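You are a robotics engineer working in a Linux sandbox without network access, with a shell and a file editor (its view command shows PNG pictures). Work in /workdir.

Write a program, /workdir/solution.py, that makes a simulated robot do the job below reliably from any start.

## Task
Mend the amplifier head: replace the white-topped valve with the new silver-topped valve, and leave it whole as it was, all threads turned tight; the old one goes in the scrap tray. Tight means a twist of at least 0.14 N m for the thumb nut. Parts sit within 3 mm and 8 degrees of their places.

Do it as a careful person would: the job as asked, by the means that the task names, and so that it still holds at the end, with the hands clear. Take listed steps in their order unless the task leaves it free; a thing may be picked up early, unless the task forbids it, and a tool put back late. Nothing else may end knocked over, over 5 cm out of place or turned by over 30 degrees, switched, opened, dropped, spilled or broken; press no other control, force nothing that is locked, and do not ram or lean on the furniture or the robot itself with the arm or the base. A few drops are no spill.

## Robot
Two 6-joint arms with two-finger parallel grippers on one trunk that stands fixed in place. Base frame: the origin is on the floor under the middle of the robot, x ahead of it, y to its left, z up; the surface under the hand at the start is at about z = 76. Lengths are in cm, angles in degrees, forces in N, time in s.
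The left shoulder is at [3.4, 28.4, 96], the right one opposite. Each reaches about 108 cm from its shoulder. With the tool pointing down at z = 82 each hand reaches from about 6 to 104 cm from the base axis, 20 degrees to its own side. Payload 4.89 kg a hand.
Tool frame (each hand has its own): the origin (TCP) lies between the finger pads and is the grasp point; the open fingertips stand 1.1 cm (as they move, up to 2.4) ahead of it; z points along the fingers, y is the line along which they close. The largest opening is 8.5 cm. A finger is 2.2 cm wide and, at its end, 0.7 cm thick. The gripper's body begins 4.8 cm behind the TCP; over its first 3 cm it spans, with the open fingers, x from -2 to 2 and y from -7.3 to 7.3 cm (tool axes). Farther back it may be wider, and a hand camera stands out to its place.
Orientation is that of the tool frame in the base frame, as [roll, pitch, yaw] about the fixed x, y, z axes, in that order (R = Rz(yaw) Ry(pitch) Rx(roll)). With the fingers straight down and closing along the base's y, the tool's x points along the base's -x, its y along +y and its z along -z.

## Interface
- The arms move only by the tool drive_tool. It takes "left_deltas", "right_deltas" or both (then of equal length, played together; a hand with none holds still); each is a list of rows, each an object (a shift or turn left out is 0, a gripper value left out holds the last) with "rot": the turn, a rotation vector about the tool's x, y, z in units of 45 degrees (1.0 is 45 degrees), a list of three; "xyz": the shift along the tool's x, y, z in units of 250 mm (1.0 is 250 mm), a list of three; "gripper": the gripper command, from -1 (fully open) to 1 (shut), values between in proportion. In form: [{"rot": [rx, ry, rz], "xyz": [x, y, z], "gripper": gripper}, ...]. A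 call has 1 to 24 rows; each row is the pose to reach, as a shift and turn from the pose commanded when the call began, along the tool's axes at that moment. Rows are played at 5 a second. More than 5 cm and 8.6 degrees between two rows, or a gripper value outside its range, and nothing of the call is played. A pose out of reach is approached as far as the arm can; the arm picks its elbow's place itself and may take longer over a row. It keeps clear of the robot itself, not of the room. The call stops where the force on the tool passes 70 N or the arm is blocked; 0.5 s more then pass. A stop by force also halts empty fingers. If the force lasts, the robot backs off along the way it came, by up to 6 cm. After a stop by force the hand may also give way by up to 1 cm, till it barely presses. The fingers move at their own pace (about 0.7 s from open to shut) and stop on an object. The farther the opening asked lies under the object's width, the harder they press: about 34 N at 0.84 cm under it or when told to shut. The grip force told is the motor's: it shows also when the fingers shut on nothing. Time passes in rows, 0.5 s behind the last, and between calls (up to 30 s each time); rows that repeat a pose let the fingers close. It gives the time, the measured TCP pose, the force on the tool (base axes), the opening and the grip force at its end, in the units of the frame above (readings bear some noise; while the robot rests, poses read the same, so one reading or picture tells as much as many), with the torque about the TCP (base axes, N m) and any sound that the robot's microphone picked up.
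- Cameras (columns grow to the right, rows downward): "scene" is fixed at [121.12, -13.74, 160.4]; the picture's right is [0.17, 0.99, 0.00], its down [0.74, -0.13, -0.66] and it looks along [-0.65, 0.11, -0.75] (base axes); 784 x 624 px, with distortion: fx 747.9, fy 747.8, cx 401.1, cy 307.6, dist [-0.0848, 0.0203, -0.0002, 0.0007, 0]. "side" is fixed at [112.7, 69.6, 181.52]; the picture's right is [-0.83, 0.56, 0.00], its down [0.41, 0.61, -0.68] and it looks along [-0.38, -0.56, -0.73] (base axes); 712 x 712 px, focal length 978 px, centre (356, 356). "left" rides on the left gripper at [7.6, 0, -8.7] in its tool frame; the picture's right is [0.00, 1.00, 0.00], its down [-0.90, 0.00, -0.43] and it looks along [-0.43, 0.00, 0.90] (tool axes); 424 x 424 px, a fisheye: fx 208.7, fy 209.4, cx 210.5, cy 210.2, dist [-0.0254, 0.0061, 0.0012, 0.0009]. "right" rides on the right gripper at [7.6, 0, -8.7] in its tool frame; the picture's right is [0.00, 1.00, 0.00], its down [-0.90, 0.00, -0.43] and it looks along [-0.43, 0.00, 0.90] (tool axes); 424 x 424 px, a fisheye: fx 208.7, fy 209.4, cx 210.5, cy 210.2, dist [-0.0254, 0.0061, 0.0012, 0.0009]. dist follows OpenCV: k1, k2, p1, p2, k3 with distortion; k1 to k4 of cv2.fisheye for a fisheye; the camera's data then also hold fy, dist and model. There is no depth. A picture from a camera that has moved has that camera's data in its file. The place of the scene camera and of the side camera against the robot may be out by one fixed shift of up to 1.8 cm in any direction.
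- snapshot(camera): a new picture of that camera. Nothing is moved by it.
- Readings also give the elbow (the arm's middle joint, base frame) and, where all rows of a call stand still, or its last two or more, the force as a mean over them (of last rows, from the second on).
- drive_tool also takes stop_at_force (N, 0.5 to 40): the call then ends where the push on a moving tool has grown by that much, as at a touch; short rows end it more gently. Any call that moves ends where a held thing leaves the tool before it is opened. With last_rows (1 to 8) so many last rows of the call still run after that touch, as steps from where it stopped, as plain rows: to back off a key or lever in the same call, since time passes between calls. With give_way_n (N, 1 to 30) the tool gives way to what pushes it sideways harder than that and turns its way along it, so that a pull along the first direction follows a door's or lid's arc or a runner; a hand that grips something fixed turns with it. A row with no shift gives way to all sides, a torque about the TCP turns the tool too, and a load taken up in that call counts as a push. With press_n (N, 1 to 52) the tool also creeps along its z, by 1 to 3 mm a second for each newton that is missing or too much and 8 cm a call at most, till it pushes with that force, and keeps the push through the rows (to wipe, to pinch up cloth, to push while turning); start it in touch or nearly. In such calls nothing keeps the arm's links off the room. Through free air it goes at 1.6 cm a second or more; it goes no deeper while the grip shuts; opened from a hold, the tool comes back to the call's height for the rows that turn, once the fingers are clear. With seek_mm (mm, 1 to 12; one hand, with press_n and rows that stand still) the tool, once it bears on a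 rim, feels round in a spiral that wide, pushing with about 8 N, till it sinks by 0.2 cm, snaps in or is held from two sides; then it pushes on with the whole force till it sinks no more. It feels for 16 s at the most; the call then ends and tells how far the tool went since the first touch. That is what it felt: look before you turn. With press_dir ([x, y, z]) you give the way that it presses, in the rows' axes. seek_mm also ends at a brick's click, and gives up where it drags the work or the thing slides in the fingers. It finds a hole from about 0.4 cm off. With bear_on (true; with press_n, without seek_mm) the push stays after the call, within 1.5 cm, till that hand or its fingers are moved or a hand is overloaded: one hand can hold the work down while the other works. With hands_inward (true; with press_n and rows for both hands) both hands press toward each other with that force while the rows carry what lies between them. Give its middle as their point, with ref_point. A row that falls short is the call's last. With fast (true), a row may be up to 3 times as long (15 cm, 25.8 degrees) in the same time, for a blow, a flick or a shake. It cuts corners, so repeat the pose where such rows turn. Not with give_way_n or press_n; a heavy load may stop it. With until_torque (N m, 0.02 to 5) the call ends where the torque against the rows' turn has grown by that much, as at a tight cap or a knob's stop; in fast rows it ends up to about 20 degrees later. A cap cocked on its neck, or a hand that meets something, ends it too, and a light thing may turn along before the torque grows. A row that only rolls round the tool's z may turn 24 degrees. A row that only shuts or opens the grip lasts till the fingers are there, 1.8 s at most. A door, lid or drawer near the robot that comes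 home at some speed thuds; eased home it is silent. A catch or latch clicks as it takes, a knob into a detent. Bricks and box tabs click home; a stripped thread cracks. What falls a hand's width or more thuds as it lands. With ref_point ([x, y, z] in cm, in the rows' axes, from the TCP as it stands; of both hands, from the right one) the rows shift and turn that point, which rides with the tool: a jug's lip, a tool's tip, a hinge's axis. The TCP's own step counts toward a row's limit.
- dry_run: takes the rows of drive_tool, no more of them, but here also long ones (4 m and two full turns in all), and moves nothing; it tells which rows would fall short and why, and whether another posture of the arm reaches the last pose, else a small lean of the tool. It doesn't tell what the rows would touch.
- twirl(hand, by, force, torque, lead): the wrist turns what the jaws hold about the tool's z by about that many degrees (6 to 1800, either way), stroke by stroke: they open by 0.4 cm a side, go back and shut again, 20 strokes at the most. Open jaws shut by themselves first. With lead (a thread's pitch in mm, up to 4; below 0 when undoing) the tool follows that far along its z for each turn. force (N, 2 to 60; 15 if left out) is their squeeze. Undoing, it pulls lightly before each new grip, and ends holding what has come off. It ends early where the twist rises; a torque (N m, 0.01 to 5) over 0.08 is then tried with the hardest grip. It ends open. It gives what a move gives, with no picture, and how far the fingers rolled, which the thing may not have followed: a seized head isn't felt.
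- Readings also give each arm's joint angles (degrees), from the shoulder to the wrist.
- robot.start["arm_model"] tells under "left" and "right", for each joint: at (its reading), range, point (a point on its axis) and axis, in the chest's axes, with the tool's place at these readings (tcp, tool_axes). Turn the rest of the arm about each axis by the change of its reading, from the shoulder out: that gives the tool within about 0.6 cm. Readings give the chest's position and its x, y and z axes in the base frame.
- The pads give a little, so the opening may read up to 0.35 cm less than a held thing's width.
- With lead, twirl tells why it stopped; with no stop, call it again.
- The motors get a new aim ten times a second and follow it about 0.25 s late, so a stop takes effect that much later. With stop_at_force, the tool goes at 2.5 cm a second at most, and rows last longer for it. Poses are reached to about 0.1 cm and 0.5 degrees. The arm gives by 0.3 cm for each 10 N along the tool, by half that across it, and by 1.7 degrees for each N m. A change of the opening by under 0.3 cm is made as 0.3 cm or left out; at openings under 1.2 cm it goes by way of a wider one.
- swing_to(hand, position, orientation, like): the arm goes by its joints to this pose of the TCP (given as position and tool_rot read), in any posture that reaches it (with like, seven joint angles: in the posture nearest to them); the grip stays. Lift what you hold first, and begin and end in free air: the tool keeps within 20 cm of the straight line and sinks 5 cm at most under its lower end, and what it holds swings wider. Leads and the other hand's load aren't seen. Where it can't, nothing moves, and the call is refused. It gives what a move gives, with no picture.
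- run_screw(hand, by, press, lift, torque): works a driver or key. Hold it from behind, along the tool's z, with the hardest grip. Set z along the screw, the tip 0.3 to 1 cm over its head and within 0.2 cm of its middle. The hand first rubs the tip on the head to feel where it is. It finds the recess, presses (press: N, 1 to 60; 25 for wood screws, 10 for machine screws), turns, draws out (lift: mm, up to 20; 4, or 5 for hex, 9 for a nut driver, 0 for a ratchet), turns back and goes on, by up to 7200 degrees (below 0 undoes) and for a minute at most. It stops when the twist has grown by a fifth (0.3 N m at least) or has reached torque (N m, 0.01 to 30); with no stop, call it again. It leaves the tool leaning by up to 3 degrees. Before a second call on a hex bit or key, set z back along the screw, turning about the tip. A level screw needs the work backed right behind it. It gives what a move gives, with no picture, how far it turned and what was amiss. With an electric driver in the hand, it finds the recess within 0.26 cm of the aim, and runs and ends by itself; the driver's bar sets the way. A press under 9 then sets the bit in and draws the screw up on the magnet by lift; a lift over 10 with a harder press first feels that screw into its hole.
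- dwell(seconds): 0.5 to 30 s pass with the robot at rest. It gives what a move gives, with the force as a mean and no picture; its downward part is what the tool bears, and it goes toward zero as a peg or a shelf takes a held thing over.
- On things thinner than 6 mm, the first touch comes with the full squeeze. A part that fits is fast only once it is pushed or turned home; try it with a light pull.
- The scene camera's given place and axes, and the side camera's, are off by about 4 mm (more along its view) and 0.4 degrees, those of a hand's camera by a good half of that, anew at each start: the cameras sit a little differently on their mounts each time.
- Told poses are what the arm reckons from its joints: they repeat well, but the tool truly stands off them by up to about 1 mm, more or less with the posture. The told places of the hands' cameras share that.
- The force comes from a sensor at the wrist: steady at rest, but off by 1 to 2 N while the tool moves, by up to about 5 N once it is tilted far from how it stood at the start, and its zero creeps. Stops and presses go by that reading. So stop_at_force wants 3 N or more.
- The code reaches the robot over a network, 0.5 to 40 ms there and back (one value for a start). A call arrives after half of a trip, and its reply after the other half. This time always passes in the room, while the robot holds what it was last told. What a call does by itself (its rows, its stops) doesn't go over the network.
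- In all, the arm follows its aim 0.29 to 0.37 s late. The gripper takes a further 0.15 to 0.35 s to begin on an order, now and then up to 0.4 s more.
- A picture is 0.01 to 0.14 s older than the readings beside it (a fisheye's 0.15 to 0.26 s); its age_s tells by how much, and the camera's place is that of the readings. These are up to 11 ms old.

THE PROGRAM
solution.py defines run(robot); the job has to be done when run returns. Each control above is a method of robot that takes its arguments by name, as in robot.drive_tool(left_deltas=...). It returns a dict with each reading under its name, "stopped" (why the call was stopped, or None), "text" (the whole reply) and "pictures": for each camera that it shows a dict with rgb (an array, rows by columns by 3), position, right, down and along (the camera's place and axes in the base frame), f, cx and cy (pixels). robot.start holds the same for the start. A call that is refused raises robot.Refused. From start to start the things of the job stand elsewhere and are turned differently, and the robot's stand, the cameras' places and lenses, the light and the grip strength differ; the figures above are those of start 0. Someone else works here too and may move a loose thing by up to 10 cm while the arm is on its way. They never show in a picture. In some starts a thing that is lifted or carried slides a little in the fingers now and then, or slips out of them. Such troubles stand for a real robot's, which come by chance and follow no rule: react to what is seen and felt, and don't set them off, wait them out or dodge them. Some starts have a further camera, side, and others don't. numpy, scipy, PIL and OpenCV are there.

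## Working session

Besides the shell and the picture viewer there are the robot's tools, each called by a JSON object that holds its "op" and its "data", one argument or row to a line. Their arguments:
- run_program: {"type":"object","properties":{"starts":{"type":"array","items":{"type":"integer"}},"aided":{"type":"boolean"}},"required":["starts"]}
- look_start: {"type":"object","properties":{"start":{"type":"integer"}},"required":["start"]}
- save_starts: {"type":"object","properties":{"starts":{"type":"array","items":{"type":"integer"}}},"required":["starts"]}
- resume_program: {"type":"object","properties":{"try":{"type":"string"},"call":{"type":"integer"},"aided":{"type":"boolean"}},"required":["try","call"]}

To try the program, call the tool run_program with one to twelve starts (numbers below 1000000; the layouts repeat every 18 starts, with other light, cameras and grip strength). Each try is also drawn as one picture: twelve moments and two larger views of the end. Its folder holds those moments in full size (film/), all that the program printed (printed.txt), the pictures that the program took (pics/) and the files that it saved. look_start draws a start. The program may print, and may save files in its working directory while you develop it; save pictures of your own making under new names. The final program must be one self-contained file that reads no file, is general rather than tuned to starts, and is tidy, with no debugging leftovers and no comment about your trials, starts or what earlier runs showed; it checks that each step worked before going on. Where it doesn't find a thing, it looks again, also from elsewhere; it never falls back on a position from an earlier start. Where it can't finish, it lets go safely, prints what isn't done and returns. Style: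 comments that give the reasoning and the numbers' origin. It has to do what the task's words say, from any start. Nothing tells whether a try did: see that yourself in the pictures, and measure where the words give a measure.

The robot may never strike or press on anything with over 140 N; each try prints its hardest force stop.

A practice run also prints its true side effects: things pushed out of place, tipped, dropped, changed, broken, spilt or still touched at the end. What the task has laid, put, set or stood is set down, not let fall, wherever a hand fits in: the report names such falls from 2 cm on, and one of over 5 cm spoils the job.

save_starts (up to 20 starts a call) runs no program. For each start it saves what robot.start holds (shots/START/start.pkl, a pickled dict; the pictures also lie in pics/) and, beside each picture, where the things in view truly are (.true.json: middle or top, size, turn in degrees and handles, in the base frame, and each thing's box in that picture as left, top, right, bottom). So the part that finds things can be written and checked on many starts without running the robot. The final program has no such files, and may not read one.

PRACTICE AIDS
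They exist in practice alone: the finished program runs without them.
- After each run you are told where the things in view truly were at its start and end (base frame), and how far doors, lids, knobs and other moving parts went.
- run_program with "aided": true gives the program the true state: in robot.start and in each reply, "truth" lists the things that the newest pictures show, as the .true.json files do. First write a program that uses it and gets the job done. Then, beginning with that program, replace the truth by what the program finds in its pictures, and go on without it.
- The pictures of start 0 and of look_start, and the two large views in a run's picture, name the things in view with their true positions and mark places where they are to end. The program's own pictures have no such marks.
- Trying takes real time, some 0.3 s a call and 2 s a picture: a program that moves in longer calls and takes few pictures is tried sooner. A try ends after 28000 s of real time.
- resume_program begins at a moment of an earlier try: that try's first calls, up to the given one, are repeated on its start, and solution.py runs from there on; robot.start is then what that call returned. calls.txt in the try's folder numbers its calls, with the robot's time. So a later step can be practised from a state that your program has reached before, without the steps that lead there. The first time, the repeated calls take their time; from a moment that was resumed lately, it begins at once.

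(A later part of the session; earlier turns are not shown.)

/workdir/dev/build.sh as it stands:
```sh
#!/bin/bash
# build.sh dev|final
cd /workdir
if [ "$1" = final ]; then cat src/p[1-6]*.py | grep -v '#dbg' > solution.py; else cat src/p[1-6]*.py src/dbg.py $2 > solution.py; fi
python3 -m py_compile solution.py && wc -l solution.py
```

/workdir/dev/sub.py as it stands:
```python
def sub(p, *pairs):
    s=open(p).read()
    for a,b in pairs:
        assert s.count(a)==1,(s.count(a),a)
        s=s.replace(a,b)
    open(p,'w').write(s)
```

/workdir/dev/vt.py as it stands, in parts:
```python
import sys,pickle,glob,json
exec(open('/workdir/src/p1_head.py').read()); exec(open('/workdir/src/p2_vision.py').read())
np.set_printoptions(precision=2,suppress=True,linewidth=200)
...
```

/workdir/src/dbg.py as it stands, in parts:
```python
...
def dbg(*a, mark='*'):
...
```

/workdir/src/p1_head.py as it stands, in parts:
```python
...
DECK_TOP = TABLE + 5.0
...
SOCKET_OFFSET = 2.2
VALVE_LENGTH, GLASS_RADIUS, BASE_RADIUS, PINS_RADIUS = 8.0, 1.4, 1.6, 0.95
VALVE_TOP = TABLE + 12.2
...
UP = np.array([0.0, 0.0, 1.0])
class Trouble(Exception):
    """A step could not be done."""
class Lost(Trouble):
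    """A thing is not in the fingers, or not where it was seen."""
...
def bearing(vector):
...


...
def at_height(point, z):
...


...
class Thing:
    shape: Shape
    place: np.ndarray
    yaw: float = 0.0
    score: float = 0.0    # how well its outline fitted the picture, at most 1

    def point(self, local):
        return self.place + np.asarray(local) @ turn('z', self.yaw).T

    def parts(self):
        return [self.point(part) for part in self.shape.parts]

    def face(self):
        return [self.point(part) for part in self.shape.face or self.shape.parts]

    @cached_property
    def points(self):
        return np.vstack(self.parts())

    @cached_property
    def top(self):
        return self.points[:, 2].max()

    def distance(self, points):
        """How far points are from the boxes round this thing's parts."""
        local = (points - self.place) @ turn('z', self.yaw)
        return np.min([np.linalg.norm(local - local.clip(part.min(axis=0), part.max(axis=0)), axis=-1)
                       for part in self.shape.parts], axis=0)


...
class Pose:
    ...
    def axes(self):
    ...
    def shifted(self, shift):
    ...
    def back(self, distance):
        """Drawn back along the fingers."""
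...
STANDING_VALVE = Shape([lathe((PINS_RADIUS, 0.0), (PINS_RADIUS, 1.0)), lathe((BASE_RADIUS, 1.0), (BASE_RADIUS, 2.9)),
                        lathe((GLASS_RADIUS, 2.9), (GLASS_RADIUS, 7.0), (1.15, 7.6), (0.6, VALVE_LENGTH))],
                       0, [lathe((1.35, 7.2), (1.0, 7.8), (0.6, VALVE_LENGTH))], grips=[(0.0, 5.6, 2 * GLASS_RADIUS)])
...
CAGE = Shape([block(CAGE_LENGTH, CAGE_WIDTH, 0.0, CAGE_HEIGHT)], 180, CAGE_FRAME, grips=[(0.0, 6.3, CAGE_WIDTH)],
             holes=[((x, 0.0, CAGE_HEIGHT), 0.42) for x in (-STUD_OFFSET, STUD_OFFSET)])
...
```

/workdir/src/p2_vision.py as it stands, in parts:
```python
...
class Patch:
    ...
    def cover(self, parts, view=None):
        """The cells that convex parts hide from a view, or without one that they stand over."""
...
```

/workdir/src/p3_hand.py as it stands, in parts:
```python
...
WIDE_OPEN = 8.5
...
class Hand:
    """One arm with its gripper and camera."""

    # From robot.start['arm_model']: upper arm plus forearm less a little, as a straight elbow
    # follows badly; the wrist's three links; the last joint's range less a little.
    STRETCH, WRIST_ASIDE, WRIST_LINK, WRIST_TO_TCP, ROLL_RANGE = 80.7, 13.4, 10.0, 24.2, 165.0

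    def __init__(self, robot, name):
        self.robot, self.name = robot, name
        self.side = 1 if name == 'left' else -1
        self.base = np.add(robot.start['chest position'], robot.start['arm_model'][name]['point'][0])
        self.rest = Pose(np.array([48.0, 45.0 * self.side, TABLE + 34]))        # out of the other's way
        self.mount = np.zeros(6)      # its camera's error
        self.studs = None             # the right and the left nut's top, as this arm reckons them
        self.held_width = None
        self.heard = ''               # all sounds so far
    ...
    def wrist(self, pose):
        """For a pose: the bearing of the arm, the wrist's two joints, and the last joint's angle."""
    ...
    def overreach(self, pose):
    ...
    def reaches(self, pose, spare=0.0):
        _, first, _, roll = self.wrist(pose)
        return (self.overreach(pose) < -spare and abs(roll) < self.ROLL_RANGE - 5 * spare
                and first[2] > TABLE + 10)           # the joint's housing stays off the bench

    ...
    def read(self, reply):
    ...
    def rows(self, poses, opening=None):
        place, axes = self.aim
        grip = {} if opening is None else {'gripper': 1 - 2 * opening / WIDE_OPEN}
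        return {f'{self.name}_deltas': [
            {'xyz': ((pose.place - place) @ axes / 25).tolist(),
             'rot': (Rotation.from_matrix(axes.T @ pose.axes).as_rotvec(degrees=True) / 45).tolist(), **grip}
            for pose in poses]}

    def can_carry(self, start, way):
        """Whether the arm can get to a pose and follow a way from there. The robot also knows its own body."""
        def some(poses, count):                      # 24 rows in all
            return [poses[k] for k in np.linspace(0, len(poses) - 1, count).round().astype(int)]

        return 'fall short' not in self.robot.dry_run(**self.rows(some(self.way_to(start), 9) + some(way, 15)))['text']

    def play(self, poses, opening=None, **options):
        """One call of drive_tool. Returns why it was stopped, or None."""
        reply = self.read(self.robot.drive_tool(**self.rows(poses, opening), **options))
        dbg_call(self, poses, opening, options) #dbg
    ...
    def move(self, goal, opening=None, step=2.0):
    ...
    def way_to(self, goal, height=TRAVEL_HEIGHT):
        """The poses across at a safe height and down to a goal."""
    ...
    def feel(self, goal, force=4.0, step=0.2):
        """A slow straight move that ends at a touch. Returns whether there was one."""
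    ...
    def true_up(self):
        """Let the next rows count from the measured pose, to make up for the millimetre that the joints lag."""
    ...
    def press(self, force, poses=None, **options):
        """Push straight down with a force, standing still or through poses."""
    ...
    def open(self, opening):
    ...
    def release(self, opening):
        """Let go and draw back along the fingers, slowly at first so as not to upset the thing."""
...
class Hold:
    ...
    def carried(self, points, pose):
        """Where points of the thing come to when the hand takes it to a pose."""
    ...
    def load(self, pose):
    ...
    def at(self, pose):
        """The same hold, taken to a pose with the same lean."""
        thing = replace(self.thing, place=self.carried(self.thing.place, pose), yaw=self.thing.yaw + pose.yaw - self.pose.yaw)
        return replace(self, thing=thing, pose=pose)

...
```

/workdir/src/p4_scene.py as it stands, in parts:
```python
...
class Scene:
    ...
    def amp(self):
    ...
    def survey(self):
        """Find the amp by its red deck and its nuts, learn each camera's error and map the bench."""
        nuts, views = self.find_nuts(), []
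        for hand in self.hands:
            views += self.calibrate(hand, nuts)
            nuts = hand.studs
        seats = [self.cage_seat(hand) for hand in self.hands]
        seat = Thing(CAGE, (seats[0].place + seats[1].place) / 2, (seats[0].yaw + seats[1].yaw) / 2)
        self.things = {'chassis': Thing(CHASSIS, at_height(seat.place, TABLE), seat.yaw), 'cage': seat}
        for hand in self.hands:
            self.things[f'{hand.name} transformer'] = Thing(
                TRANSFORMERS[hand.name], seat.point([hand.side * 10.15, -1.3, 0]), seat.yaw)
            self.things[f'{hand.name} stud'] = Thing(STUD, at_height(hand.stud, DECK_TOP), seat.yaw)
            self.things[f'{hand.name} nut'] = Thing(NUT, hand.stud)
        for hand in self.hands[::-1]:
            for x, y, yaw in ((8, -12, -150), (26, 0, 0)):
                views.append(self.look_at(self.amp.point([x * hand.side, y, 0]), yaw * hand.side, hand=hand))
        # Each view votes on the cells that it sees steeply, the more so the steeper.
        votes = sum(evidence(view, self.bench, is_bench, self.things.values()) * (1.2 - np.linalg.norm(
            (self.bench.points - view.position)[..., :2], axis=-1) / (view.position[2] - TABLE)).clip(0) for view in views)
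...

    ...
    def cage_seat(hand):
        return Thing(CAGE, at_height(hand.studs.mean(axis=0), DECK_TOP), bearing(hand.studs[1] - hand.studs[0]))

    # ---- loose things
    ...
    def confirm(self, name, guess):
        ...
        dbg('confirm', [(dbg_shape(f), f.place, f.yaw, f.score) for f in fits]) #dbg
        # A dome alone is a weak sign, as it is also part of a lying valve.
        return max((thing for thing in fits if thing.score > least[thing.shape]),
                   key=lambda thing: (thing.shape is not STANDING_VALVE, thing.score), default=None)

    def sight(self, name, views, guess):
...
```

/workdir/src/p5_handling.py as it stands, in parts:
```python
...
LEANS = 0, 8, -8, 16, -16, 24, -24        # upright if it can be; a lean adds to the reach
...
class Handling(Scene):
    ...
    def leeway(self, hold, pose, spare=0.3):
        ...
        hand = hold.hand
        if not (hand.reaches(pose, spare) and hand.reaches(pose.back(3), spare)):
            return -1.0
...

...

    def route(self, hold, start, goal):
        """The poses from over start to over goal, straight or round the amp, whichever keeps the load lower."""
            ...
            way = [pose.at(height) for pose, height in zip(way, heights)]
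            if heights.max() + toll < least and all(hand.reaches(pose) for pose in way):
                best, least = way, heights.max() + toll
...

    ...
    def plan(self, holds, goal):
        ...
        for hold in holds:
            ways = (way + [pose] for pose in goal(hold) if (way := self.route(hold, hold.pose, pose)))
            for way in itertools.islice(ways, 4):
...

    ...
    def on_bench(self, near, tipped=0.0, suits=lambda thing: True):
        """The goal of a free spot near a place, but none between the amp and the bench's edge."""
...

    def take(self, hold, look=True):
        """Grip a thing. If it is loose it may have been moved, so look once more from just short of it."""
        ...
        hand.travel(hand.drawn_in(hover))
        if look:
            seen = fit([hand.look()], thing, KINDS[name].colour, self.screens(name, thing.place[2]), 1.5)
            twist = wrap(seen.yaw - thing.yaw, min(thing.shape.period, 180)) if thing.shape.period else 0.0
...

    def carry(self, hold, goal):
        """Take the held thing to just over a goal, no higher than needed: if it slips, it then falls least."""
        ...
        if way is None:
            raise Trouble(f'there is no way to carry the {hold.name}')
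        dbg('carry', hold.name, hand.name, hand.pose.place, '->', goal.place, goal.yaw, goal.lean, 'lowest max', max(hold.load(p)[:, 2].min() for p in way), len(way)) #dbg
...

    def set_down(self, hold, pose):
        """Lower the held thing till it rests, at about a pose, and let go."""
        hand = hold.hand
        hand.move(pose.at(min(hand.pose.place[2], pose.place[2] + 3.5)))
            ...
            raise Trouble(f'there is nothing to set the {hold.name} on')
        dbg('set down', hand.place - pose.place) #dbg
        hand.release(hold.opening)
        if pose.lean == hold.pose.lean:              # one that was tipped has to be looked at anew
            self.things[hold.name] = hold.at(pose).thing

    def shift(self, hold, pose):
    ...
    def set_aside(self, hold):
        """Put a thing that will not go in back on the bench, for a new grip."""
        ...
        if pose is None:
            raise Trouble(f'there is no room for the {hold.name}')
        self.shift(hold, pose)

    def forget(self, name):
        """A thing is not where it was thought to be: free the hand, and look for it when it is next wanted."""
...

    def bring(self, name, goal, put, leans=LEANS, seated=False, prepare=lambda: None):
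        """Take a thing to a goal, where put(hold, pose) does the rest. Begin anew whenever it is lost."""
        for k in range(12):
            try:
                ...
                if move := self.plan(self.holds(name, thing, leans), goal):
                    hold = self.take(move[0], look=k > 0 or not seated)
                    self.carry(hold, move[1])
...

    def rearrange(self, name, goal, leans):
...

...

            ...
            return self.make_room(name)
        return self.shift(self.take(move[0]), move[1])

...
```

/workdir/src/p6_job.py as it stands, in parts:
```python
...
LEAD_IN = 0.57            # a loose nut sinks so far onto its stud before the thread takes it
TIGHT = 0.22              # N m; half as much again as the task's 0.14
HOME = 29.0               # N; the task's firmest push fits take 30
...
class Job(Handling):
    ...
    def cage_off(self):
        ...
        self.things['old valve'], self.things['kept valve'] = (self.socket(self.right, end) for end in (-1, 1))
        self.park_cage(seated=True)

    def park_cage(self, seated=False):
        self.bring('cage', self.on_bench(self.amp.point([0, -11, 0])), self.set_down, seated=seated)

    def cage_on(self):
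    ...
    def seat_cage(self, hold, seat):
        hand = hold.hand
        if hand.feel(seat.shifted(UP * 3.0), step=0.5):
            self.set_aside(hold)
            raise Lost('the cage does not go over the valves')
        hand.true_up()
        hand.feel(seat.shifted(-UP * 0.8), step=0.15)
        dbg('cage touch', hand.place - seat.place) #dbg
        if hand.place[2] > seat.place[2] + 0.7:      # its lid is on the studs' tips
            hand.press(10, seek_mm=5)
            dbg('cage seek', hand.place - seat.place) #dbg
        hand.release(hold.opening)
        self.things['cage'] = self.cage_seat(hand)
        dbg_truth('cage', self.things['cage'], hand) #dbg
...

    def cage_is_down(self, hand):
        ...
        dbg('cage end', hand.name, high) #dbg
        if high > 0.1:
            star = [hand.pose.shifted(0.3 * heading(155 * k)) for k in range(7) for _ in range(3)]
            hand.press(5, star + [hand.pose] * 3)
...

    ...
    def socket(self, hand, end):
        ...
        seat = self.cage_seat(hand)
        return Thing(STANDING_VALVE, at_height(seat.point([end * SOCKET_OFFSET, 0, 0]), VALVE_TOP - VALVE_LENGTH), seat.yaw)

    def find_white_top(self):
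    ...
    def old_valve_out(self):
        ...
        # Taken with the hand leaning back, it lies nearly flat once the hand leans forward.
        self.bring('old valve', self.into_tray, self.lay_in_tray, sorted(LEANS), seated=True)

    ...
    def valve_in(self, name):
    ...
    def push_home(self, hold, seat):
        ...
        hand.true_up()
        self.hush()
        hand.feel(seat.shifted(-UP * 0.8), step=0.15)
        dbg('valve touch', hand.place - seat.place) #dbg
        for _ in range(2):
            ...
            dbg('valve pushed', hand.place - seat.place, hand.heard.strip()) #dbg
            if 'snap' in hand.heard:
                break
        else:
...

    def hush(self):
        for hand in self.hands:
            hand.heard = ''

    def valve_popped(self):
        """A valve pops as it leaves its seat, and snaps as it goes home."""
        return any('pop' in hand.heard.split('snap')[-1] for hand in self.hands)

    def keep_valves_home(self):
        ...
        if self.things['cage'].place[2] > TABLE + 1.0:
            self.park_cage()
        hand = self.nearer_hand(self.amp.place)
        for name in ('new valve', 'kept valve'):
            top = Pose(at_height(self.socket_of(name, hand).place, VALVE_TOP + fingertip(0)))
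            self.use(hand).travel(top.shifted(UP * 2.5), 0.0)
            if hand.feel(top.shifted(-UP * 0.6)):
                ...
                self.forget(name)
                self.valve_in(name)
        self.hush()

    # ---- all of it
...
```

```bash
cd /workdir; python3 - <<'E'
exec(open('dev/sub.py').read())
sub('src/p1_head.py',
('''    score: float = 0.0    # how well its outline fitted the picture, at most 1
''','''    score: float = 0.0    # how well its outline fitted the picture, at most 1
    seated: bool = False  # in its place on the amp, where nobody moves it
'''))
sub('src/p3_hand.py',
('''    STRETCH, WRIST_ASIDE, WRIST_LINK, WRIST_TO_TCP, ROLL_RANGE = 80.7, 13.4, 10.0, 24.2, 165.0
''','''    STRETCH, WRIST_ASIDE, WRIST_LINK, WRIST_TO_TCP, ROLL_RANGE = 80.7, 13.4, 10.0, 24.2, 165.0
    CROSSING = 20.0       # how far past the robot's middle it may work: 25 cm short of the resting hand
'''),
('''        _, first, _, roll = self.wrist(pose)
        return (self.overreach(pose) < -spare and abs(roll) < self.ROLL_RANGE - 5 * spare
''','''        _, first, second, roll = self.wrist(pose)
        return (self.overreach(pose) < -spare and abs(roll) < self.ROLL_RANGE - 5 * spare
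                and max(-self.side * pose.place[1], -self.side * second[1]) < self.CROSSING - spare
'''),
('''        grip = {} if opening is None else {'gripper': 1 - 2 * opening / WIDE_OPEN}
        return {f'{self.name}_deltas': [
            {'xyz': ((pose.place - place) @ axes / 25).tolist(),
             'rot': (Rotation.from_matrix(axes.T @ pose.axes).as_rotvec(degrees=True) / 45).tolist(), **grip}
            for pose in poses]}
''','''        grip = {} if opening is None else {'gripper': 1 - 2 * opening / WIDE_OPEN}
        rows, rot = [], np.zeros(3)
        for pose in poses:
            # Past half a turn the shortest rotation vector flips over: take the one that carries on.
            short = Rotation.from_matrix(axes.T @ pose.axes).as_rotvec(degrees=True)
            long = short * (1 - 360 / max(np.linalg.norm(short), 1e-9))
            rot = long if np.linalg.norm(long - rot) < np.linalg.norm(short - rot) else short
            rows.append({'xyz': ((pose.place - place) @ axes / 25).tolist(), 'rot': (rot / 45).tolist(), **grip})
        return {f'{self.name}_deltas': rows}
'''),
('''        return 'fall short' not in self.robot.dry_run(**self.rows(some(self.way_to(start), 9) + some(way, 15)))['text']
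''','''        try:
            return 'fall short' not in self.robot.dry_run(**self.rows(some(self.way_to(start), 9) + some(way, 15)))['text']
        except self.robot.Refused:                   # more than two full turns in all
            return False
'''),
('''        thing = replace(self.thing, place=self.carried(self.thing.place, pose), yaw=self.thing.yaw + pose.yaw - self.pose.yaw)
''','''        thing = Thing(self.thing.shape, self.carried(self.thing.place, pose), self.thing.yaw + pose.yaw - self.pose.yaw)
'''))
sub('src/p4_scene.py',
('''        # A dome alone is a weak sign, as it is also part of a lying valve.
        return max((thing for thing in fits if thing.score > least[thing.shape]),
                   key=lambda thing: (thing.shape is not STANDING_VALVE, thing.score), default=None)
''','''        return max((thing for thing in fits if thing.score > least[thing.shape]), key=lambda thing: thing.score, default=None)
'''),
('''        return Thing(CAGE, at_height(hand.studs.mean(axis=0), DECK_TOP), bearing(hand.studs[1] - hand.studs[0]))
''','''        return Thing(CAGE, at_height(hand.studs.mean(axis=0), DECK_TOP), bearing(hand.studs[1] - hand.studs[0]), seated=True)
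'''),
('''        seat = Thing(CAGE, (seats[0].place + seats[1].place) / 2, (seats[0].yaw + seats[1].yaw) / 2)
''','''        seat = replace(seats[0], place=(seats[0].place + seats[1].place) / 2, yaw=(seats[0].yaw + seats[1].yaw) / 2)
'''))
sub('src/p5_handling.py',
('hand.reaches(pose.back(3), spare)):','hand.reaches(pose.back(2), spare)):'),
('def route(self, hold, start, goal):','def route(self, hold, start, goal, spare=0.0):'),
('all(hand.reaches(pose) for pose in way)','all(hand.reaches(pose, spare) for pose in way)'),
('self.route(hold, hold.pose, pose))','self.route(hold, hold.pose, pose, 0.3))'),
('def take(self, hold, look=True):','def take(self, hold):'),
('        if look:\n','        if not thing.seated:\n'),
("raise Trouble(f'there is no way to carry the {hold.name}')","raise Lost(f'there is no way to carry the {hold.name} by this grip')"),
('''    def set_down(self, hold, pose):
        """Lower the held thing till it rests, at about a pose, and let go."""
''','''    def set_down(self, hold, pose, choosy=True):
        """Lower the held thing till it rests, at about a pose, and let go."""
'''),
('''        dbg('set down', hand.place - pose.place) #dbg
''','''        dbg('set down', hand.place - pose.place) #dbg
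        if choosy and hand.place[2] > pose.place[2] + 1.8:   # more than a slide in the fingers: the spot is taken
            self.bare &= self.bench.cover([hold.load(pose)]) == 0
            return self.set_aside(hold)
'''),
('''            raise Trouble(f'there is no room for the {hold.name}')
        self.shift(hold, pose)
''','''            raise Trouble(f'there is no room for the {hold.name}')
        self.carry(hold, pose)
        self.set_down(hold, pose, choosy=False)
'''),
('leans=LEANS, seated=False, prepare','leans=LEANS, prepare'),
('for k in range(12):','for _ in range(12):'),
('self.take(move[0], look=k > 0 or not seated)','self.take(move[0])'),
)
sub('src/p6_job.py',
('''        self.park_cage(seated=True)

    def park_cage(self, seated=False):
        self.bring('cage', self.on_bench(self.amp.point([0, -11, 0])), self.set_down, seated=seated)
''','''        self.park_cage()

    def park_cage(self):
        self.bring('cage', self.on_bench(self.amp.point([0, -11, 0])), self.set_down)
'''),
('''        if hand.feel(seat.shifted(UP * 3.0), step=0.5):
            self.set_aside(hold)
            raise Lost('the cage does not go over the valves')
        hand.true_up()
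        hand.feel(seat.shifted(-UP * 0.8), step=0.15)
        dbg('cage touch', hand.place - seat.place) #dbg
        if hand.place[2] > seat.place[2] + 0.7:      # its lid is on the studs' tips
            hand.press(10, seek_mm=5)
            dbg('cage seek', hand.place - seat.place) #dbg
        hand.release(hold.opening)
''','''        if not hand.feel(seat.shifted(UP * 3.0), step=0.5):
            hand.true_up()
            hand.feel(seat.shifted(-UP * 0.8), step=0.15)
            dbg('cage touch', hand.place - seat.place) #dbg
            if hand.place[2] > seat.place[2] + ON_TIPS:
                hand.press(10, seek_mm=5)
                dbg('cage seek', hand.place - seat.place) #dbg
        if hand.place[2] > seat.place[2] + ON_TIPS:
            self.set_aside(hold)
            raise Lost('the cage does not go down over the valves and the studs')
        hand.release(hold.opening)
'''),
('        if high > 0.1:\n','        if 0.1 < high < ON_TIPS:\n'),
('''TIGHT = 0.22 ''','''ON_TIPS = 0.7             # the cage's lid meets the studs' tips about 1.3 cm over its seat
TIGHT = 0.22 '''),
('''        return Thing(STANDING_VALVE, at_height(seat.point([end * SOCKET_OFFSET, 0, 0]), VALVE_TOP - VALVE_LENGTH), seat.yaw)
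''','''        return replace(seat, shape=STANDING_VALVE, place=seat.point([end * SOCKET_OFFSET, 0, VALVE_TOP - VALVE_LENGTH - DECK_TOP]))
'''),
("sorted(LEANS), seated=True)","sorted(LEANS))"),
('''        self.hush()
        hand.feel(seat.shifted(-UP * 0.8), step=0.15)
''','''        snaps = hand.heard.count('snap')
        hand.feel(seat.shifted(-UP * 0.8), step=0.15)
'''),
("            if 'snap' in hand.heard:\n","            if hand.heard.count('snap') > snaps:\n"),
('''    def hush(self):
        for hand in self.hands:
            hand.heard = ''

''',''),
('''        return any('pop' in hand.heard.split('snap')[-1] for hand in self.hands)
''','''        return sum(hand.heard.count('pop') - hand.heard.count('snap') for hand in self.hands) > 0
'''),
('''                self.valve_in(name)
        self.hush()
''','''                self.valve_in(name)
        self.right.heard = self.left.heard = ''
'''),
)
E
grep -h "cage touch\|cage seek" runs/02[79]_*/log.txt | sed 's/.*cage/cage/' | awk '{printf "%s %s | ", $2, $NF}' | fold -w 220; echo; grep -h "set down" runs/02[79]_*/log.txt | awk '{print $NF}' | tr -d ']' | sort -n | tail -30 | tr '\n' ' '; grep -h -o "heard=[a-z ,]*" runs/02[79]_*/log.txt | sort | uniq -c
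```

```text
touch 1.42] | seek 0.02] | touch 0.75] | seek 0.04] | touch 0.49] | touch 1.16] | seek ] | touch -0.01] | touch 1.32] | seek -0.04] | touch ] | seek -0.06] | touch 1.36] | seek ] | touch 0.18] | touch 0.37] | touch 0.14]
 | touch ] | seek 1.33] | touch 2.42] | seek 1.42] | touch 1.42] | seek -0.03] | touch 1.05] | seek -0.02] | touch 0.21] | touch 1.07] | seek 0.75] | touch 2.23] | seek 1.39] | 
0.09 0.09 0.11 0.11 0.11 0.11 0.11 0.11 0.12 0.12 0.13 0.13 0.14 0.15 0.16 0.17 0.17 0.18 0.18 0.19 0.24 0.24 0.28 0.28 0.43 0.88 0.91 2.53 2.59 2.64       1 heard=crash, thud 
     26 heard=pop 
      1 heard=pop stopped in row 
      1 heard=pop, pop 
     22 heard=snap 
```

```bash
cd /workdir; sed -i 's/job.things\[k\]=Thing(TRANSFORMERS\[k.split()\[0\]\] if .transformer. in k else globals()\[s\],p,y)/job.things[k]=Thing(TRANSFORMERS[k.split()[0]] if "transformer" in k else globals()[s],p,y,seated=k=="cage")/' dev/pre.py; dev/build.sh dev
```

```text
1590 solution.py
```

{"op": "run_program", "data": {
  "starts": [1,4,5,9,11,15,16,19,21,24,30,32],
  "aided": true
}}

```text
start 1: the program ran to its end; ended at 1062 s after 446 calls; force stops 0; side effects: none; picture: runs/030_start1/film.png
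truly, at the start (base frame, cm): valve cage middle [83.5, 5.0, 85.0], turned -90.0 degrees; silver-topped valve middle [83.5, 7.2, 84.2], turned -90.0 degrees; silver-topped valve middle [70.3, 24.6, 77.6], turned -163.0 degrees; thumb nut middle [83.5, 10.4, 89.5], turned -90.0 degrees; thumb nut middle [83.5, -0.4, 89.5], turned -90.0 degrees; white-topped valve middle [83.5, 2.8, 84.2], turned -90.0 degrees; scrap top [83.7, -19.8, 76.4], turned -55.0 degrees
truly, at the end (base frame, cm): valve cage middle [83.5, 5.0, 85.0], turned -90.0 degrees; silver-topped valve middle [83.5, 7.2, 84.2], turned -90.0 degrees; silver-topped valve middle [83.5, 2.8, 84.2], turned -34.0 degrees; thumb nut middle [83.5, 10.4, 89.5], turned -55.0 degrees; thumb nut middle [83.5, -0.4, 89.5], turned -118.0 degrees; white-topped valve middle [83.0, -20.4, 77.9], turned -159.0 degrees; scrap top [83.7, -19.8, 76.4], turned -55.0 degrees
Done: the new valve is home, the old one is in the tray, and both nuts are tight.

start 4: the program ran to its end; ended at 1100 s after 464 calls; force stops 0; side effects: none; picture: runs/030_start4/film.png
truly, at the start (base frame, cm): valve cage middle [53.5, 0.0, 85.0], turned -90.0 degrees; silver-topped valve middle [53.5, 2.2, 84.2], turned -90.0 degrees; silver-topped valve middle [58.0, 30.4, 77.6], turned -127.0 degrees; thumb nut middle [53.5, 5.4, 89.5], turned -90.0 degrees; thumb nut middle [53.5, -5.4, 89.5], turned -90.0 degrees; white-topped valve middle [53.5, -2.2, 84.2], turned -90.0 degrees; scrap top [48.2, -28.1, 76.4], turned -63.0 degrees; valve holder middle [54.0, 23.5, 77.0], turned -90.0 degrees; amp head middle [52.8, 0.0, 83.1], turned -90.0 degrees; scrap tray middle [48.2, -28.1, 77.4], turned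 -63.0 degrees; cross screwdriver middle [70.0, -26.0, 77.5], turned -82.0 degrees; buffing cloth middle [75.3, 37.8, 76.3], its own corners [[64.6, 47.5, 76.3], [65.4, 27.8, 76.3], [85.3, 28.5, 76.3], [84.5, 48.2, 76.3]], 100% lying open
truly, at the end (base frame, cm): valve cage middle [53.5, 0.0, 85.0], turned -90.0 degrees; silver-topped valve middle [53.5, 2.2, 84.2], turned -90.0 degrees; silver-topped valve middle [53.5, -2.2, 84.2], turned 28.0 degrees; thumb nut middle [53.5, 5.4, 89.5], turned -73.0 degrees; thumb nut middle [53.5, -5.4, 89.5], turned -50.0 degrees; white-topped valve middle [48.5, -28.7, 78.0], turned -114.0 degrees; scrap top [48.2, -28.1, 76.4], turned -63.0 degrees; scrap tray middle [48.2, -28.1, 77.4], turned -63.0 degrees; valve holder middle [54.0, 23.5, 77.0], turned -90.0 degrees; guitar pick middle [68.1, 60.8, 76.1], turned 60.0 degrees; buffing cloth middle [75.3, 37.8, 76.3], its own corners [[64.6, 47.5, 76.3], [65.4, 27.8, 76.3], [85.3, 28.5, 76.3], [84.5, 48.2, 76.3]], 100% lying open; cross screwdriver middle [70.0, -26.0, 77.5], turned -82.0 degrees
Done: the new valve is home, the old one is in the tray, and both nuts are tight.

start 5: the program ran to its end; ended at 1074 s after 448 calls; force stops 0; side effects: none; picture: runs/030_start5/film.png
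truly, at the start (base frame, cm): valve cage middle [73.5, 0.0, 85.0], turned -90.0 degrees; silver-topped valve middle [73.5, 2.2, 84.2], turned -90.0 degrees; silver-topped valve middle [74.0, 32.5, 77.5], turned -36.0 degrees; thumb nut middle [73.5, 5.4, 89.5], turned -90.0 degrees; thumb nut middle [73.5, -5.4, 89.5], turned -90.0 degrees; white-topped valve middle [73.5, -2.2, 84.2], turned -90.0 degrees; scrap top [66.3, -24.6, 76.4], turned -115.0 degrees; valve holder middle [74.0, 23.5, 77.0], turned -90.0 degrees; scrap tray middle [66.3, -24.6, 77.4], turned -115.0 degrees; amp head middle [72.8, 0.0, 83.1], turned -90.0 degrees
truly, at the end (base frame, cm): valve cage middle [73.4, 0.1, 85.0], turned -90.0 degrees; silver-topped valve middle [73.5, 2.2, 84.2], turned -90.0 degrees; silver-topped valve middle [73.5, -2.2, 84.2], turned -37.0 degrees; thumb nut middle [73.5, 5.4, 89.5], turned -140.0 degrees; thumb nut middle [73.5, -5.4, 89.5], turned -109.0 degrees; white-topped valve middle [66.7, -25.5, 77.9], turned -36.0 degrees; scrap top [66.3, -24.6, 76.4], turned -115.0 degrees; scrap tray middle [66.3, -24.6, 77.4], turned -115.0 degrees
Done: the new valve is home, the old one is in the tray, and both nuts are tight.

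start 9: the program ran to its end; ended at 1131 s after 463 calls; force stops 0; side effects: none; picture: runs/030_start9/film.png
truly, at the start (base frame, cm): valve cage middle [78.5, -5.0, 85.0], turned -90.0 degrees; silver-topped valve middle [78.5, -2.8, 84.2], turned -90.0 degrees; silver-topped valve middle [84.1, 20.7, 77.6], turned -179.0 degrees; thumb nut middle [78.5, 0.4, 89.5], turned -90.0 degrees; thumb nut middle [78.5, -10.4, 89.5], turned -90.0 degrees; white-topped valve middle [78.5, -7.2, 84.2], turned -90.0 degrees; scrap top [82.9, -27.8, 76.4], turned -88.0 degrees; valve holder middle [76.7, 15.4, 77.0], turned -110.0 degrees
truly, at the end (base frame, cm): valve cage middle [78.5, -5.1, 85.0], turned -90.0 degrees; silver-topped valve middle [78.5, -2.8, 84.2], turned -90.0 degrees; silver-topped valve middle [78.5, -7.2, 84.2], turned 179.0 degrees; thumb nut middle [78.5, 0.4, 89.5], turned -71.0 degrees; thumb nut middle [78.5, -10.4, 89.5], turned -124.0 degrees; white-topped valve middle [82.0, -28.0, 77.9], turned -174.0 degrees; scrap top [82.9, -27.8, 76.4], turned -88.0 degrees
Done: the new valve is home, the old one is in the tray, and both nuts are tight.

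start 11: the program ran to its end; ended at 1043 s after 429 calls; force stops 0; side effects: none; picture: runs/030_start11/film.png
truly, at the start (base frame, cm): valve cage middle [83.5, -5.0, 85.0], turned -90.0 degrees; silver-topped valve middle [83.5, -2.8, 84.2], turned -90.0 degrees; silver-topped valve middle [75.3, 17.6, 77.5], turned -165.0 degrees; thumb nut middle [83.5, 0.4, 89.5], turned -90.0 degrees; thumb nut middle [83.5, -10.4, 89.5], turned -90.0 degrees; white-topped valve middle [83.5, -7.2, 84.2], turned -90.0 degrees; scrap top [88.7, -31.6, 76.4], turned -81.0 degrees; amp head middle [82.8, -5.0, 83.1], turned -90.0 degrees
truly, at the end (base frame, cm): valve cage middle [83.5, -5.0, 85.0], turned -90.0 degrees; silver-topped valve middle [83.5, -2.8, 84.2], turned -90.0 degrees; silver-topped valve middle [83.5, -7.2, 84.2], turned -11.0 degrees; thumb nut middle [83.5, 0.4, 89.5], turned -53.0 degrees; thumb nut middle [83.5, -10.4, 89.5], turned 156.0 degrees; white-topped valve middle [89.1, -32.4, 78.0], turned -12.0 degrees; scrap top [88.7, -31.6, 76.4], turned -81.0 degrees
truly, parts that move: amp gain knob turns from 0 (shut) to 300 (open) degrees: 90 at the start, 90 to 90 on the way, 90 at the end; polisher switch turns from -24 (shut) to 24 (open) degrees: -24 at the start, -24 to -24 on the way, -24 at the end
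Done: the new valve is home, the old one is in the tray, and both nuts are tight.

start 15: the program ran to its end; ended at 1069 s after 449 calls; force stops 0; side effects: none; picture: runs/030_start15/film.png
truly, at the start (base frame, cm): valve cage middle [73.5, -5.0, 85.0], turned -90.0 degrees; silver-topped valve middle [73.5, -2.8, 84.2], turned -90.0 degrees; silver-topped valve middle [68.9, 18.4, 77.5], turned 158.0 degrees; thumb nut middle [73.5, 0.4, 89.5], turned -90.0 degrees; thumb nut middle [73.5, -10.4, 89.5], turned -90.0 degrees; white-topped valve middle [73.5, -7.2, 84.2], turned -90.0 degrees; scrap top [73.4, -30.2, 76.4], turned -91.0 degrees; valve holder middle [74.7, 21.6, 77.0], turned -83.0 degrees; scrap tray middle [73.4, -30.2, 77.4], turned -91.0 degrees; amp head middle [72.8, -5.0, 83.1], turned -90.0 degrees
truly, at the end (base frame, cm): valve cage middle [73.4, -5.0, 85.0], turned -90.0 degrees; silver-topped valve middle [73.5, -2.8, 84.2], turned -90.0 degrees; silver-topped valve middle [73.5, -7.2, 84.2], turned 124.0 degrees; thumb nut middle [73.5, 0.4, 89.5], turned -34.0 degrees; thumb nut middle [73.5, -10.4, 89.5], turned 158.0 degrees; white-topped valve middle [73.7, -30.8, 78.0], turned -52.0 degrees; scrap top [73.4, -30.2, 76.4], turned -91.0 degrees; scrap tray middle [73.4, -30.2, 77.4], turned -91.0 degrees
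Done: the new valve is home, the old one is in the tray, and both nuts are tight.

start 16: the program ran to its end; ended at 445 s after 202 calls; force stops 0; side effects: va amp was pushed out of place; picture: runs/030_start16/film.png
truly, at the start (base frame, cm): valve cage middle [73.5, -5.0, 85.0], turned -90.0 degrees; silver-topped valve middle [73.5, -2.8, 84.2], turned -90.0 degrees; silver-topped valve middle [63.8, 13.2, 77.5], turned -135.0 degrees; thumb nut middle [73.5, 0.4, 89.5], turned -90.0 degrees; thumb nut middle [73.5, -10.4, 89.5], turned -90.0 degrees; white-topped valve middle [73.5, -7.2, 84.2], turned -90.0 degrees; scrap top [66.1, -31.6, 76.4], turned -120.0 degrees; scrap tray middle [66.1, -31.6, 77.4], turned -120.0 degrees; valve holder middle [74.0, 18.5, 77.0], turned -90.0 degrees; amp head middle [72.8, -5.0, 83.1], turned -90.0 degrees
truly, at the end (base frame, cm): valve cage middle [81.1, -22.2, 88.4], turned -84.0 degrees; silver-topped valve middle [77.0, -8.3, 84.2], turned -86.0 degrees; silver-topped valve middle [63.8, 13.2, 77.5], turned -135.0 degrees; thumb nut middle [77.8, -0.4, 86.7], turned -31.0 degrees; thumb nut middle [79.1, -20.5, 85.7], turned -19.0 degrees; white-topped valve middle [77.3, -12.7, 84.2], turned -86.0 degrees; scrap top [66.1, -31.6, 76.4], turned -120.0 degrees; scrap tray middle [66.1, -31.6, 77.4], turned -120.0 degrees
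Stopped because there is no room for the cage. Not done: take the cage off; put the old valve in the scrap tray; push the new valve home; put the cage on; tighten the left nut; tighten the right nut.

start 19: the program ran to its end; ended at 1126 s after 489 calls; force stops 0; side effects: none; picture: runs/030_start19/film.png
truly, at the start (base frame, cm): valve cage middle [83.5, 5.0, 85.0], turned -90.0 degrees; silver-topped valve middle [83.5, 7.2, 84.2], turned -90.0 degrees; silver-topped valve middle [70.3, 24.6, 77.6], turned -163.0 degrees; thumb nut middle [83.5, 10.4, 89.5], turned -90.0 degrees; thumb nut middle [83.5, -0.4, 89.5], turned -90.0 degrees; white-topped valve middle [83.5, 2.8, 84.2], turned -90.0 degrees; scrap top [83.7, -19.8, 76.4], turned -55.0 degrees; valve holder middle [78.3, 29.1, 77.0], turned -85.0 degrees
truly, at the end (base frame, cm): valve cage middle [90.4, 22.8, 80.9], turned -60.0 degrees; silver-topped valve middle [83.5, 7.2, 84.2], turned -90.0 degrees; silver-topped valve middle [83.5, 2.8, 84.2], turned -35.0 degrees; thumb nut middle [84.8, 15.1, 86.7], turned -37.0 degrees; thumb nut middle [84.7, -5.1, 85.7], turned -80.0 degrees; white-topped valve middle [83.6, -20.2, 78.0], turned -152.0 degrees; scrap top [83.7, -19.8, 76.4], turned -55.0 degrees
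Stopped because the cage could not be put in its place. Not done: put the cage on; tighten the left nut; tighten the right nut.

start 21: the program ran to its end; ended at 6248 s after 1350 calls; force stops 1, the hardest at 70 N; side effects: none; picture: runs/030_start21/film.png
truly, at the start (base frame, cm): valve cage middle [68.5, -5.0, 85.0], turned -90.0 degrees; silver-topped valve middle [68.5, -2.8, 84.2], turned -90.0 degrees; silver-topped valve middle [69.5, 27.1, 77.6], turned 137.0 degrees; thumb nut middle [68.5, 0.4, 89.5], turned -90.0 degrees; thumb nut middle [68.5, -10.4, 89.5], turned -90.0 degrees; white-topped valve middle [68.5, -7.2, 84.2], turned -90.0 degrees; scrap top [71.0, -32.5, 76.4], turned -73.0 degrees; amp head middle [67.8, -5.0, 83.1], turned -90.0 degrees; scrap tray middle [71.0, -32.5, 77.4], turned -73.0 degrees
truly, at the end (base frame, cm): valve cage middle [68.3, -5.1, 85.0], turned -91.0 degrees; silver-topped valve middle [68.3, -2.9, 84.2], turned -91.0 degrees; silver-topped valve middle [68.3, -7.3, 84.2], turned -14.0 degrees; thumb nut middle [68.4, 0.3, 89.5], turned -137.0 degrees; thumb nut middle [69.8, -15.6, 85.7], turned 33.0 degrees; white-topped valve middle [71.1, -33.1, 78.0], turned -150.0 degrees; scrap top [71.0, -32.5, 76.4], turned -73.0 degrees; scrap tray middle [71.0, -32.5, 77.4], turned -73.0 degrees
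Stopped because the right nut could not be put in its place. Not done: tighten the right nut.

start 24: the program ran to its end; ended at 1004 s after 443 calls; force stops 0; side effects: none; picture: runs/030_start24/film.png
truly, at the start (base frame, cm): valve cage middle [63.5, 0.0, 85.0], turned -90.0 degrees; silver-topped valve middle [63.5, 2.2, 84.2], turned -90.0 degrees; silver-topped valve middle [70.0, 29.0, 77.6], turned -145.0 degrees; thumb nut middle [63.5, 5.4, 89.5], turned -90.0 degrees; thumb nut middle [63.5, -5.4, 89.5], turned -90.0 degrees; white-topped valve middle [63.5, -2.2, 84.2], turned -90.0 degrees; scrap top [55.8, -26.4, 76.4], turned -74.0 degrees; scrap tray middle [55.8, -26.4, 77.4], turned -74.0 degrees; valve holder middle [64.0, 23.5, 77.0], turned -90.0 degrees; amp head middle [62.8, 0.0, 83.1], turned -90.0 degrees; cross screwdriver middle [80.0, -26.0, 77.5], turned -82.0 degrees; flat screwdriver middle [85.5, -26.0, 77.5], turned -86.0 degrees
truly, at the end (base frame, cm): valve cage middle [63.5, -0.1, 85.0], turned -90.0 degrees; silver-topped valve middle [63.5, 2.2, 84.2], turned -90.0 degrees; silver-topped valve middle [63.5, -2.2, 84.2], turned -179.0 degrees; thumb nut middle [63.5, 5.4, 89.5], turned -139.0 degrees; thumb nut middle [63.5, -5.4, 89.5], turned 174.0 degrees; white-topped valve middle [55.7, -26.0, 78.0], turned 27.0 degrees; scrap top [55.8, -26.4, 76.4], turned -74.0 degrees; scrap tray middle [55.8, -26.4, 77.4], turned -74.0 degrees; valve holder middle [64.0, 23.5, 77.0], turned -90.0 degrees
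Done: the new valve is home, the old one is in the tray, and both nuts are tight.

start 30: the program ran to its end; ended at 1053 s after 446 calls; force stops 0; side effects: none; picture: runs/030_start30/film.png
truly, at the start (base frame, cm): valve cage middle [68.5, 10.0, 85.0], turned -90.0 degrees; silver-topped valve middle [68.5, 12.2, 84.2], turned -90.0 degrees; silver-topped valve middle [70.5, 42.0, 77.6], turned 136.0 degrees; thumb nut middle [68.5, 15.4, 89.5], turned -90.0 degrees; thumb nut middle [68.5, 4.6, 89.5], turned -90.0 degrees; white-topped valve middle [68.5, 7.8, 84.2], turned -90.0 degrees; scrap top [62.7, -17.8, 76.4], turned -62.0 degrees; valve holder middle [69.0, 33.5, 77.0], turned -90.0 degrees; scrap tray middle [62.7, -17.8, 77.4], turned -62.0 degrees; amp head middle [67.8, 10.0, 83.1], turned -90.0 degrees
truly, at the end (base frame, cm): valve cage middle [68.5, 10.0, 85.0], turned -90.0 degrees; silver-topped valve middle [68.5, 12.2, 84.2], turned -90.0 degrees; silver-topped valve middle [68.5, 7.8, 84.2], turned -172.0 degrees; thumb nut middle [68.5, 15.4, 89.5], turned -50.0 degrees; thumb nut middle [68.5, 4.6, 89.5], turned -113.0 degrees; white-topped valve middle [62.8, -18.2, 78.0], turned -112.0 degrees; scrap top [62.7, -17.8, 76.4], turned -62.0 degrees; valve holder middle [69.0, 33.5, 77.0], turned -90.0 degrees
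Done: the new valve is home, the old one is in the tray, and both nuts are tight.

start 32: the program ran to its end; ended at 1219 s after 492 calls; force stops 0; side effects: none; picture: runs/030_start32/film.png
truly, at the start (base frame, cm): valve cage middle [83.5, 0.0, 85.0], turned -90.0 degrees; silver-topped valve middle [83.5, 2.2, 84.2], turned -90.0 degrees; silver-topped valve middle [85.0, 30.1, 77.6], turned 66.0 degrees; thumb nut middle [83.5, 5.4, 89.5], turned -90.0 degrees; thumb nut middle [83.5, -5.4, 89.5], turned -90.0 degrees; white-topped valve middle [83.5, -2.2, 84.2], turned -90.0 degrees; scrap top [79.6, -27.9, 76.4], turned -80.0 degrees; valve holder middle [88.6, 23.3, 77.0], turned -84.0 degrees
truly, at the end (base frame, cm): valve cage middle [83.5, 0.0, 85.0], turned -90.0 degrees; silver-topped valve middle [83.5, 2.2, 84.2], turned -90.0 degrees; silver-topped valve middle [83.5, -2.2, 84.2], turned -20.0 degrees; thumb nut middle [83.5, 5.4, 89.5], turned -5.0 degrees; thumb nut middle [83.5, -5.4, 89.5], turned -117.0 degrees; white-topped valve middle [80.0, -28.2, 78.0], turned 8.0 degrees; scrap top [79.6, -27.9, 76.4], turned -80.0 degrees
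Done: the new valve is home, the old one is in the tray, and both nuts are tight.
```

```bash
cd /workdir; grep -c "dry run" runs/030_start*/log.txt | tr '\n' ' '; echo; awk '/take the cage off/{p=1} p' runs/030_start16/log.txt | grep -v "^ *File\|^    \|snap" | sed -n '9,40p' | cut -c1-250
```

```text
runs/030_start1/log.txt:0 runs/030_start11/log.txt:0 runs/030_start15/log.txt:0 runs/030_start16/log.txt:0 runs/030_start19/log.txt:0 runs/030_start21/log.txt:0 runs/030_start24/log.txt:0 runs/030_start30/log.txt:0 runs/030_start32/log.txt:0 runs/030_start4/log.txt:1 runs/030_start5/log.txt:0 runs/030_start9/log.txt:0 
 176 [399] l 17x [73.52  0.49 93.3 ] 90 0 err [-0.08  0.01 -0.07] o=3.0 w=2.95 gf=0.0 f=[-0.6, -0.1, 1.1] m=-0.03   
 177 [400] l 2x [73.52  0.49 93.3 ] 90 0 err [-0.08  0.01 -0.1 ] o=3.0 w=2.95 gf=0.1 f=[-0.9, -0.3, 0.6] m=-0.03   
 178 [404] l 19x [73.52  0.49 90.5 ] 90 0 err [-0.04 -0.03  0.85] o=None w=2.95 gf=0.0 f=[-0.2, 0.4, 1.5] m=-0.02 stop_at_force=4.00 stopped in row 16 (left hand)=the force on the tool changed by as much as was asked; the commanded pose now lies on t
 179 [405] l 4x [73.48  0.46 91.35] 90 -0 err [0. 0. 0.] o=None w=2.95 gf=0.1 f=[-0.1, 0.5, 3.6] m=-0.03 press_n=4  
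*179 [405] cage felt (91.34 91.35)
 180 [407] l 1x [73.48  0.46 95.2 ] 90 -0 err [-0.02  0.03 -0.17] o=None w=2.95 gf=0.1 f=[0.3, -0.5, 0.3] m=-0.01   
 181 [411] l 17x [ 48.  45. 110.] 0 0 err [-0.08  0.07 -0.38] o=8.5 w=8.52 gf=0.0 f=[0.0, 0.1, 0.7] m=-0.03   
 183 [414] r 16x [73.5  -4.99 94.5 ] 90 0 err [-0.12  0.03 -0.15] o=8.5 w=8.52 gf=0.0 f=[0.7, 0.2, 0.1] m=0.04   
 184 [416] r 1x [73.5  -4.99 93.5 ] 90 0 err [-0.12  0.01 -0.21] o=7.199999999999999 w=7.25 gf=0.0 f=[0.6, 0.1, -0.6] m=0.05   
 185 [417] r 2x [73.5  -4.99 93.5 ] 90 0 err [-0.11  0.01 -0.21] o=7.199999999999999 w=7.25 gf=0.1 f=[0.7, 0.2, -0.8] m=0.04   
 186 [420] r 13x [73.5  -4.99 88.5 ] 90 0 err [ 0.01  0.04 -0.  ] o=None w=7.25 gf=0.1 f=[0.2, 0.7, 0.3] m=0.03 stop_at_force=6.00  
 187 [422] r 2x [73.5  -4.99 88.5 ] 90 0 err [-0.    0.04  0.01] o=0.0 w=5.56 gf=37.8 f=[1.5, -0.3, 0.3] m=0.01   
+188 [422]    held grasp valve ca [-0.   -0.01  0.  ] w=5.56 yaw -90 tilt 0 hand 90 0
*188 [422] carry cage right [73.5  -4.99 88.5 ] -> [ 81.5 -27.   83.5] 89.98 0.00 lowest max 91.20 17
 189 [424] r 4x [73.5  -4.99 90.  ] 90 0 err [0.01 0.03 0.06] o=None w=5.64 gf=0.0 f=[0.6, 0.2, -0.7] m=0.01   
 190 [425] r 5x [73.5  -4.99 98.7 ] 90 0 err [-0.03  0.   -0.03] o=None w=5.59 gf=38.0 f=[0.7, 0.3, -1.8] m=0.02   
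 191 [429] r 16x [ 81.5 -27.   92.2] 90 0 err [-0.21  0.73  0.57] o=None w=5.71 gf=37.6 f=[-6.4, 15.9, 11.1] m=0.49   
+192 [429]    held carried valve ca [-0.79  3.61 -0.47] w=5.71 yaw -87 tilt 34 hand 91 -1
 193 [432] r 3x [ 81.5 -27.   87. ] 90 0 err [ 0.48 -0.98  0.69] o=None w=6.28 gf=36.9 f=[2.4, -4.7, 21.7] m=0.77   
 194 [433] r 24x [ 81.55 -27.11  83.08] 90 0 err [ 0.4  -0.94  4.7 ] o=None w=6.24 gf=35.3 f=[-0.6, -0.6, 1.0] m=0.4 stop_at_force=3.50 stopped in row 3 (right hand)=the force on the tool changed by as much as was asked; the commanded pose now lies o
*194 [433] set down [ 0.45 -1.05  4.28]
*194 [433] Traceback (most recent call last):
<run_path>.Trouble: there is no room for the cage

 195 [435] r 4x [ 81.95 -28.05  87.78] 90 1 err [-0.09 -0.03  0.03] o=None w=6.24 gf=35.0 f=[0.4, -1.1, 1.6] m=0.55   
 196 [436] r 22x [ 81.95 -28.05  77.  ] 90 1 err [-0.12 -0.05 10.83] o=None w=6.24 gf=34.5 f=[0.6, -1.5, 1.0] m=0.33 stop_at_force=4.00 stopped in row 2 (right hand)=the force on the tool changed by as much as was asked; the commanded pose now lies o
 197 [437] r 2x [ 81.83 -28.1   87.83] 90 1 err [ 0.03  0.1  -0.02] o=7.16 w=7.25 gf=0.6 f=[1.3, 0.9, -0.6] m=0.04   
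 198 [438] r 4x [ 81.83 -28.07  89.83] 90 1 err [ 0.04  0.06 -0.08] o=None w=7.25 gf=0.3 f=[0.0, 0.1, -0.4] m=0.0   
 199 [439] r 2x [ 81.83 -28.01  92.83] 90 1 err [ 0.08  0.02 -0.07] o=None w=7.25 gf=0.0 f=[0.2, 1.0, 0.0] m=0.03   
 200 [440] r 1x [ 81.83 -28.01  95.2 ] 90 1 err [ 0.04 -0.01 -0.1 ] o=None w=7.25 gf=0.1 f=[1.0, 0.2, -0.2] m=0.02   
 201 [444] r 14x [ 48. -45. 110.] 0 0 err [-0.15  0.56 -0.01] o=8.5 w=8.52 gf=0.1 f=[1.9, 0.2, 0.5] m=0.0   
 202 [445] l 2x [ 48.  45. 110.] 0 0 err [-0.08  0.06 -0.32] o=8.5 w=8.52 gf=0.1 f=[0.1, 0.0, 0.5] m=-0.03   
```

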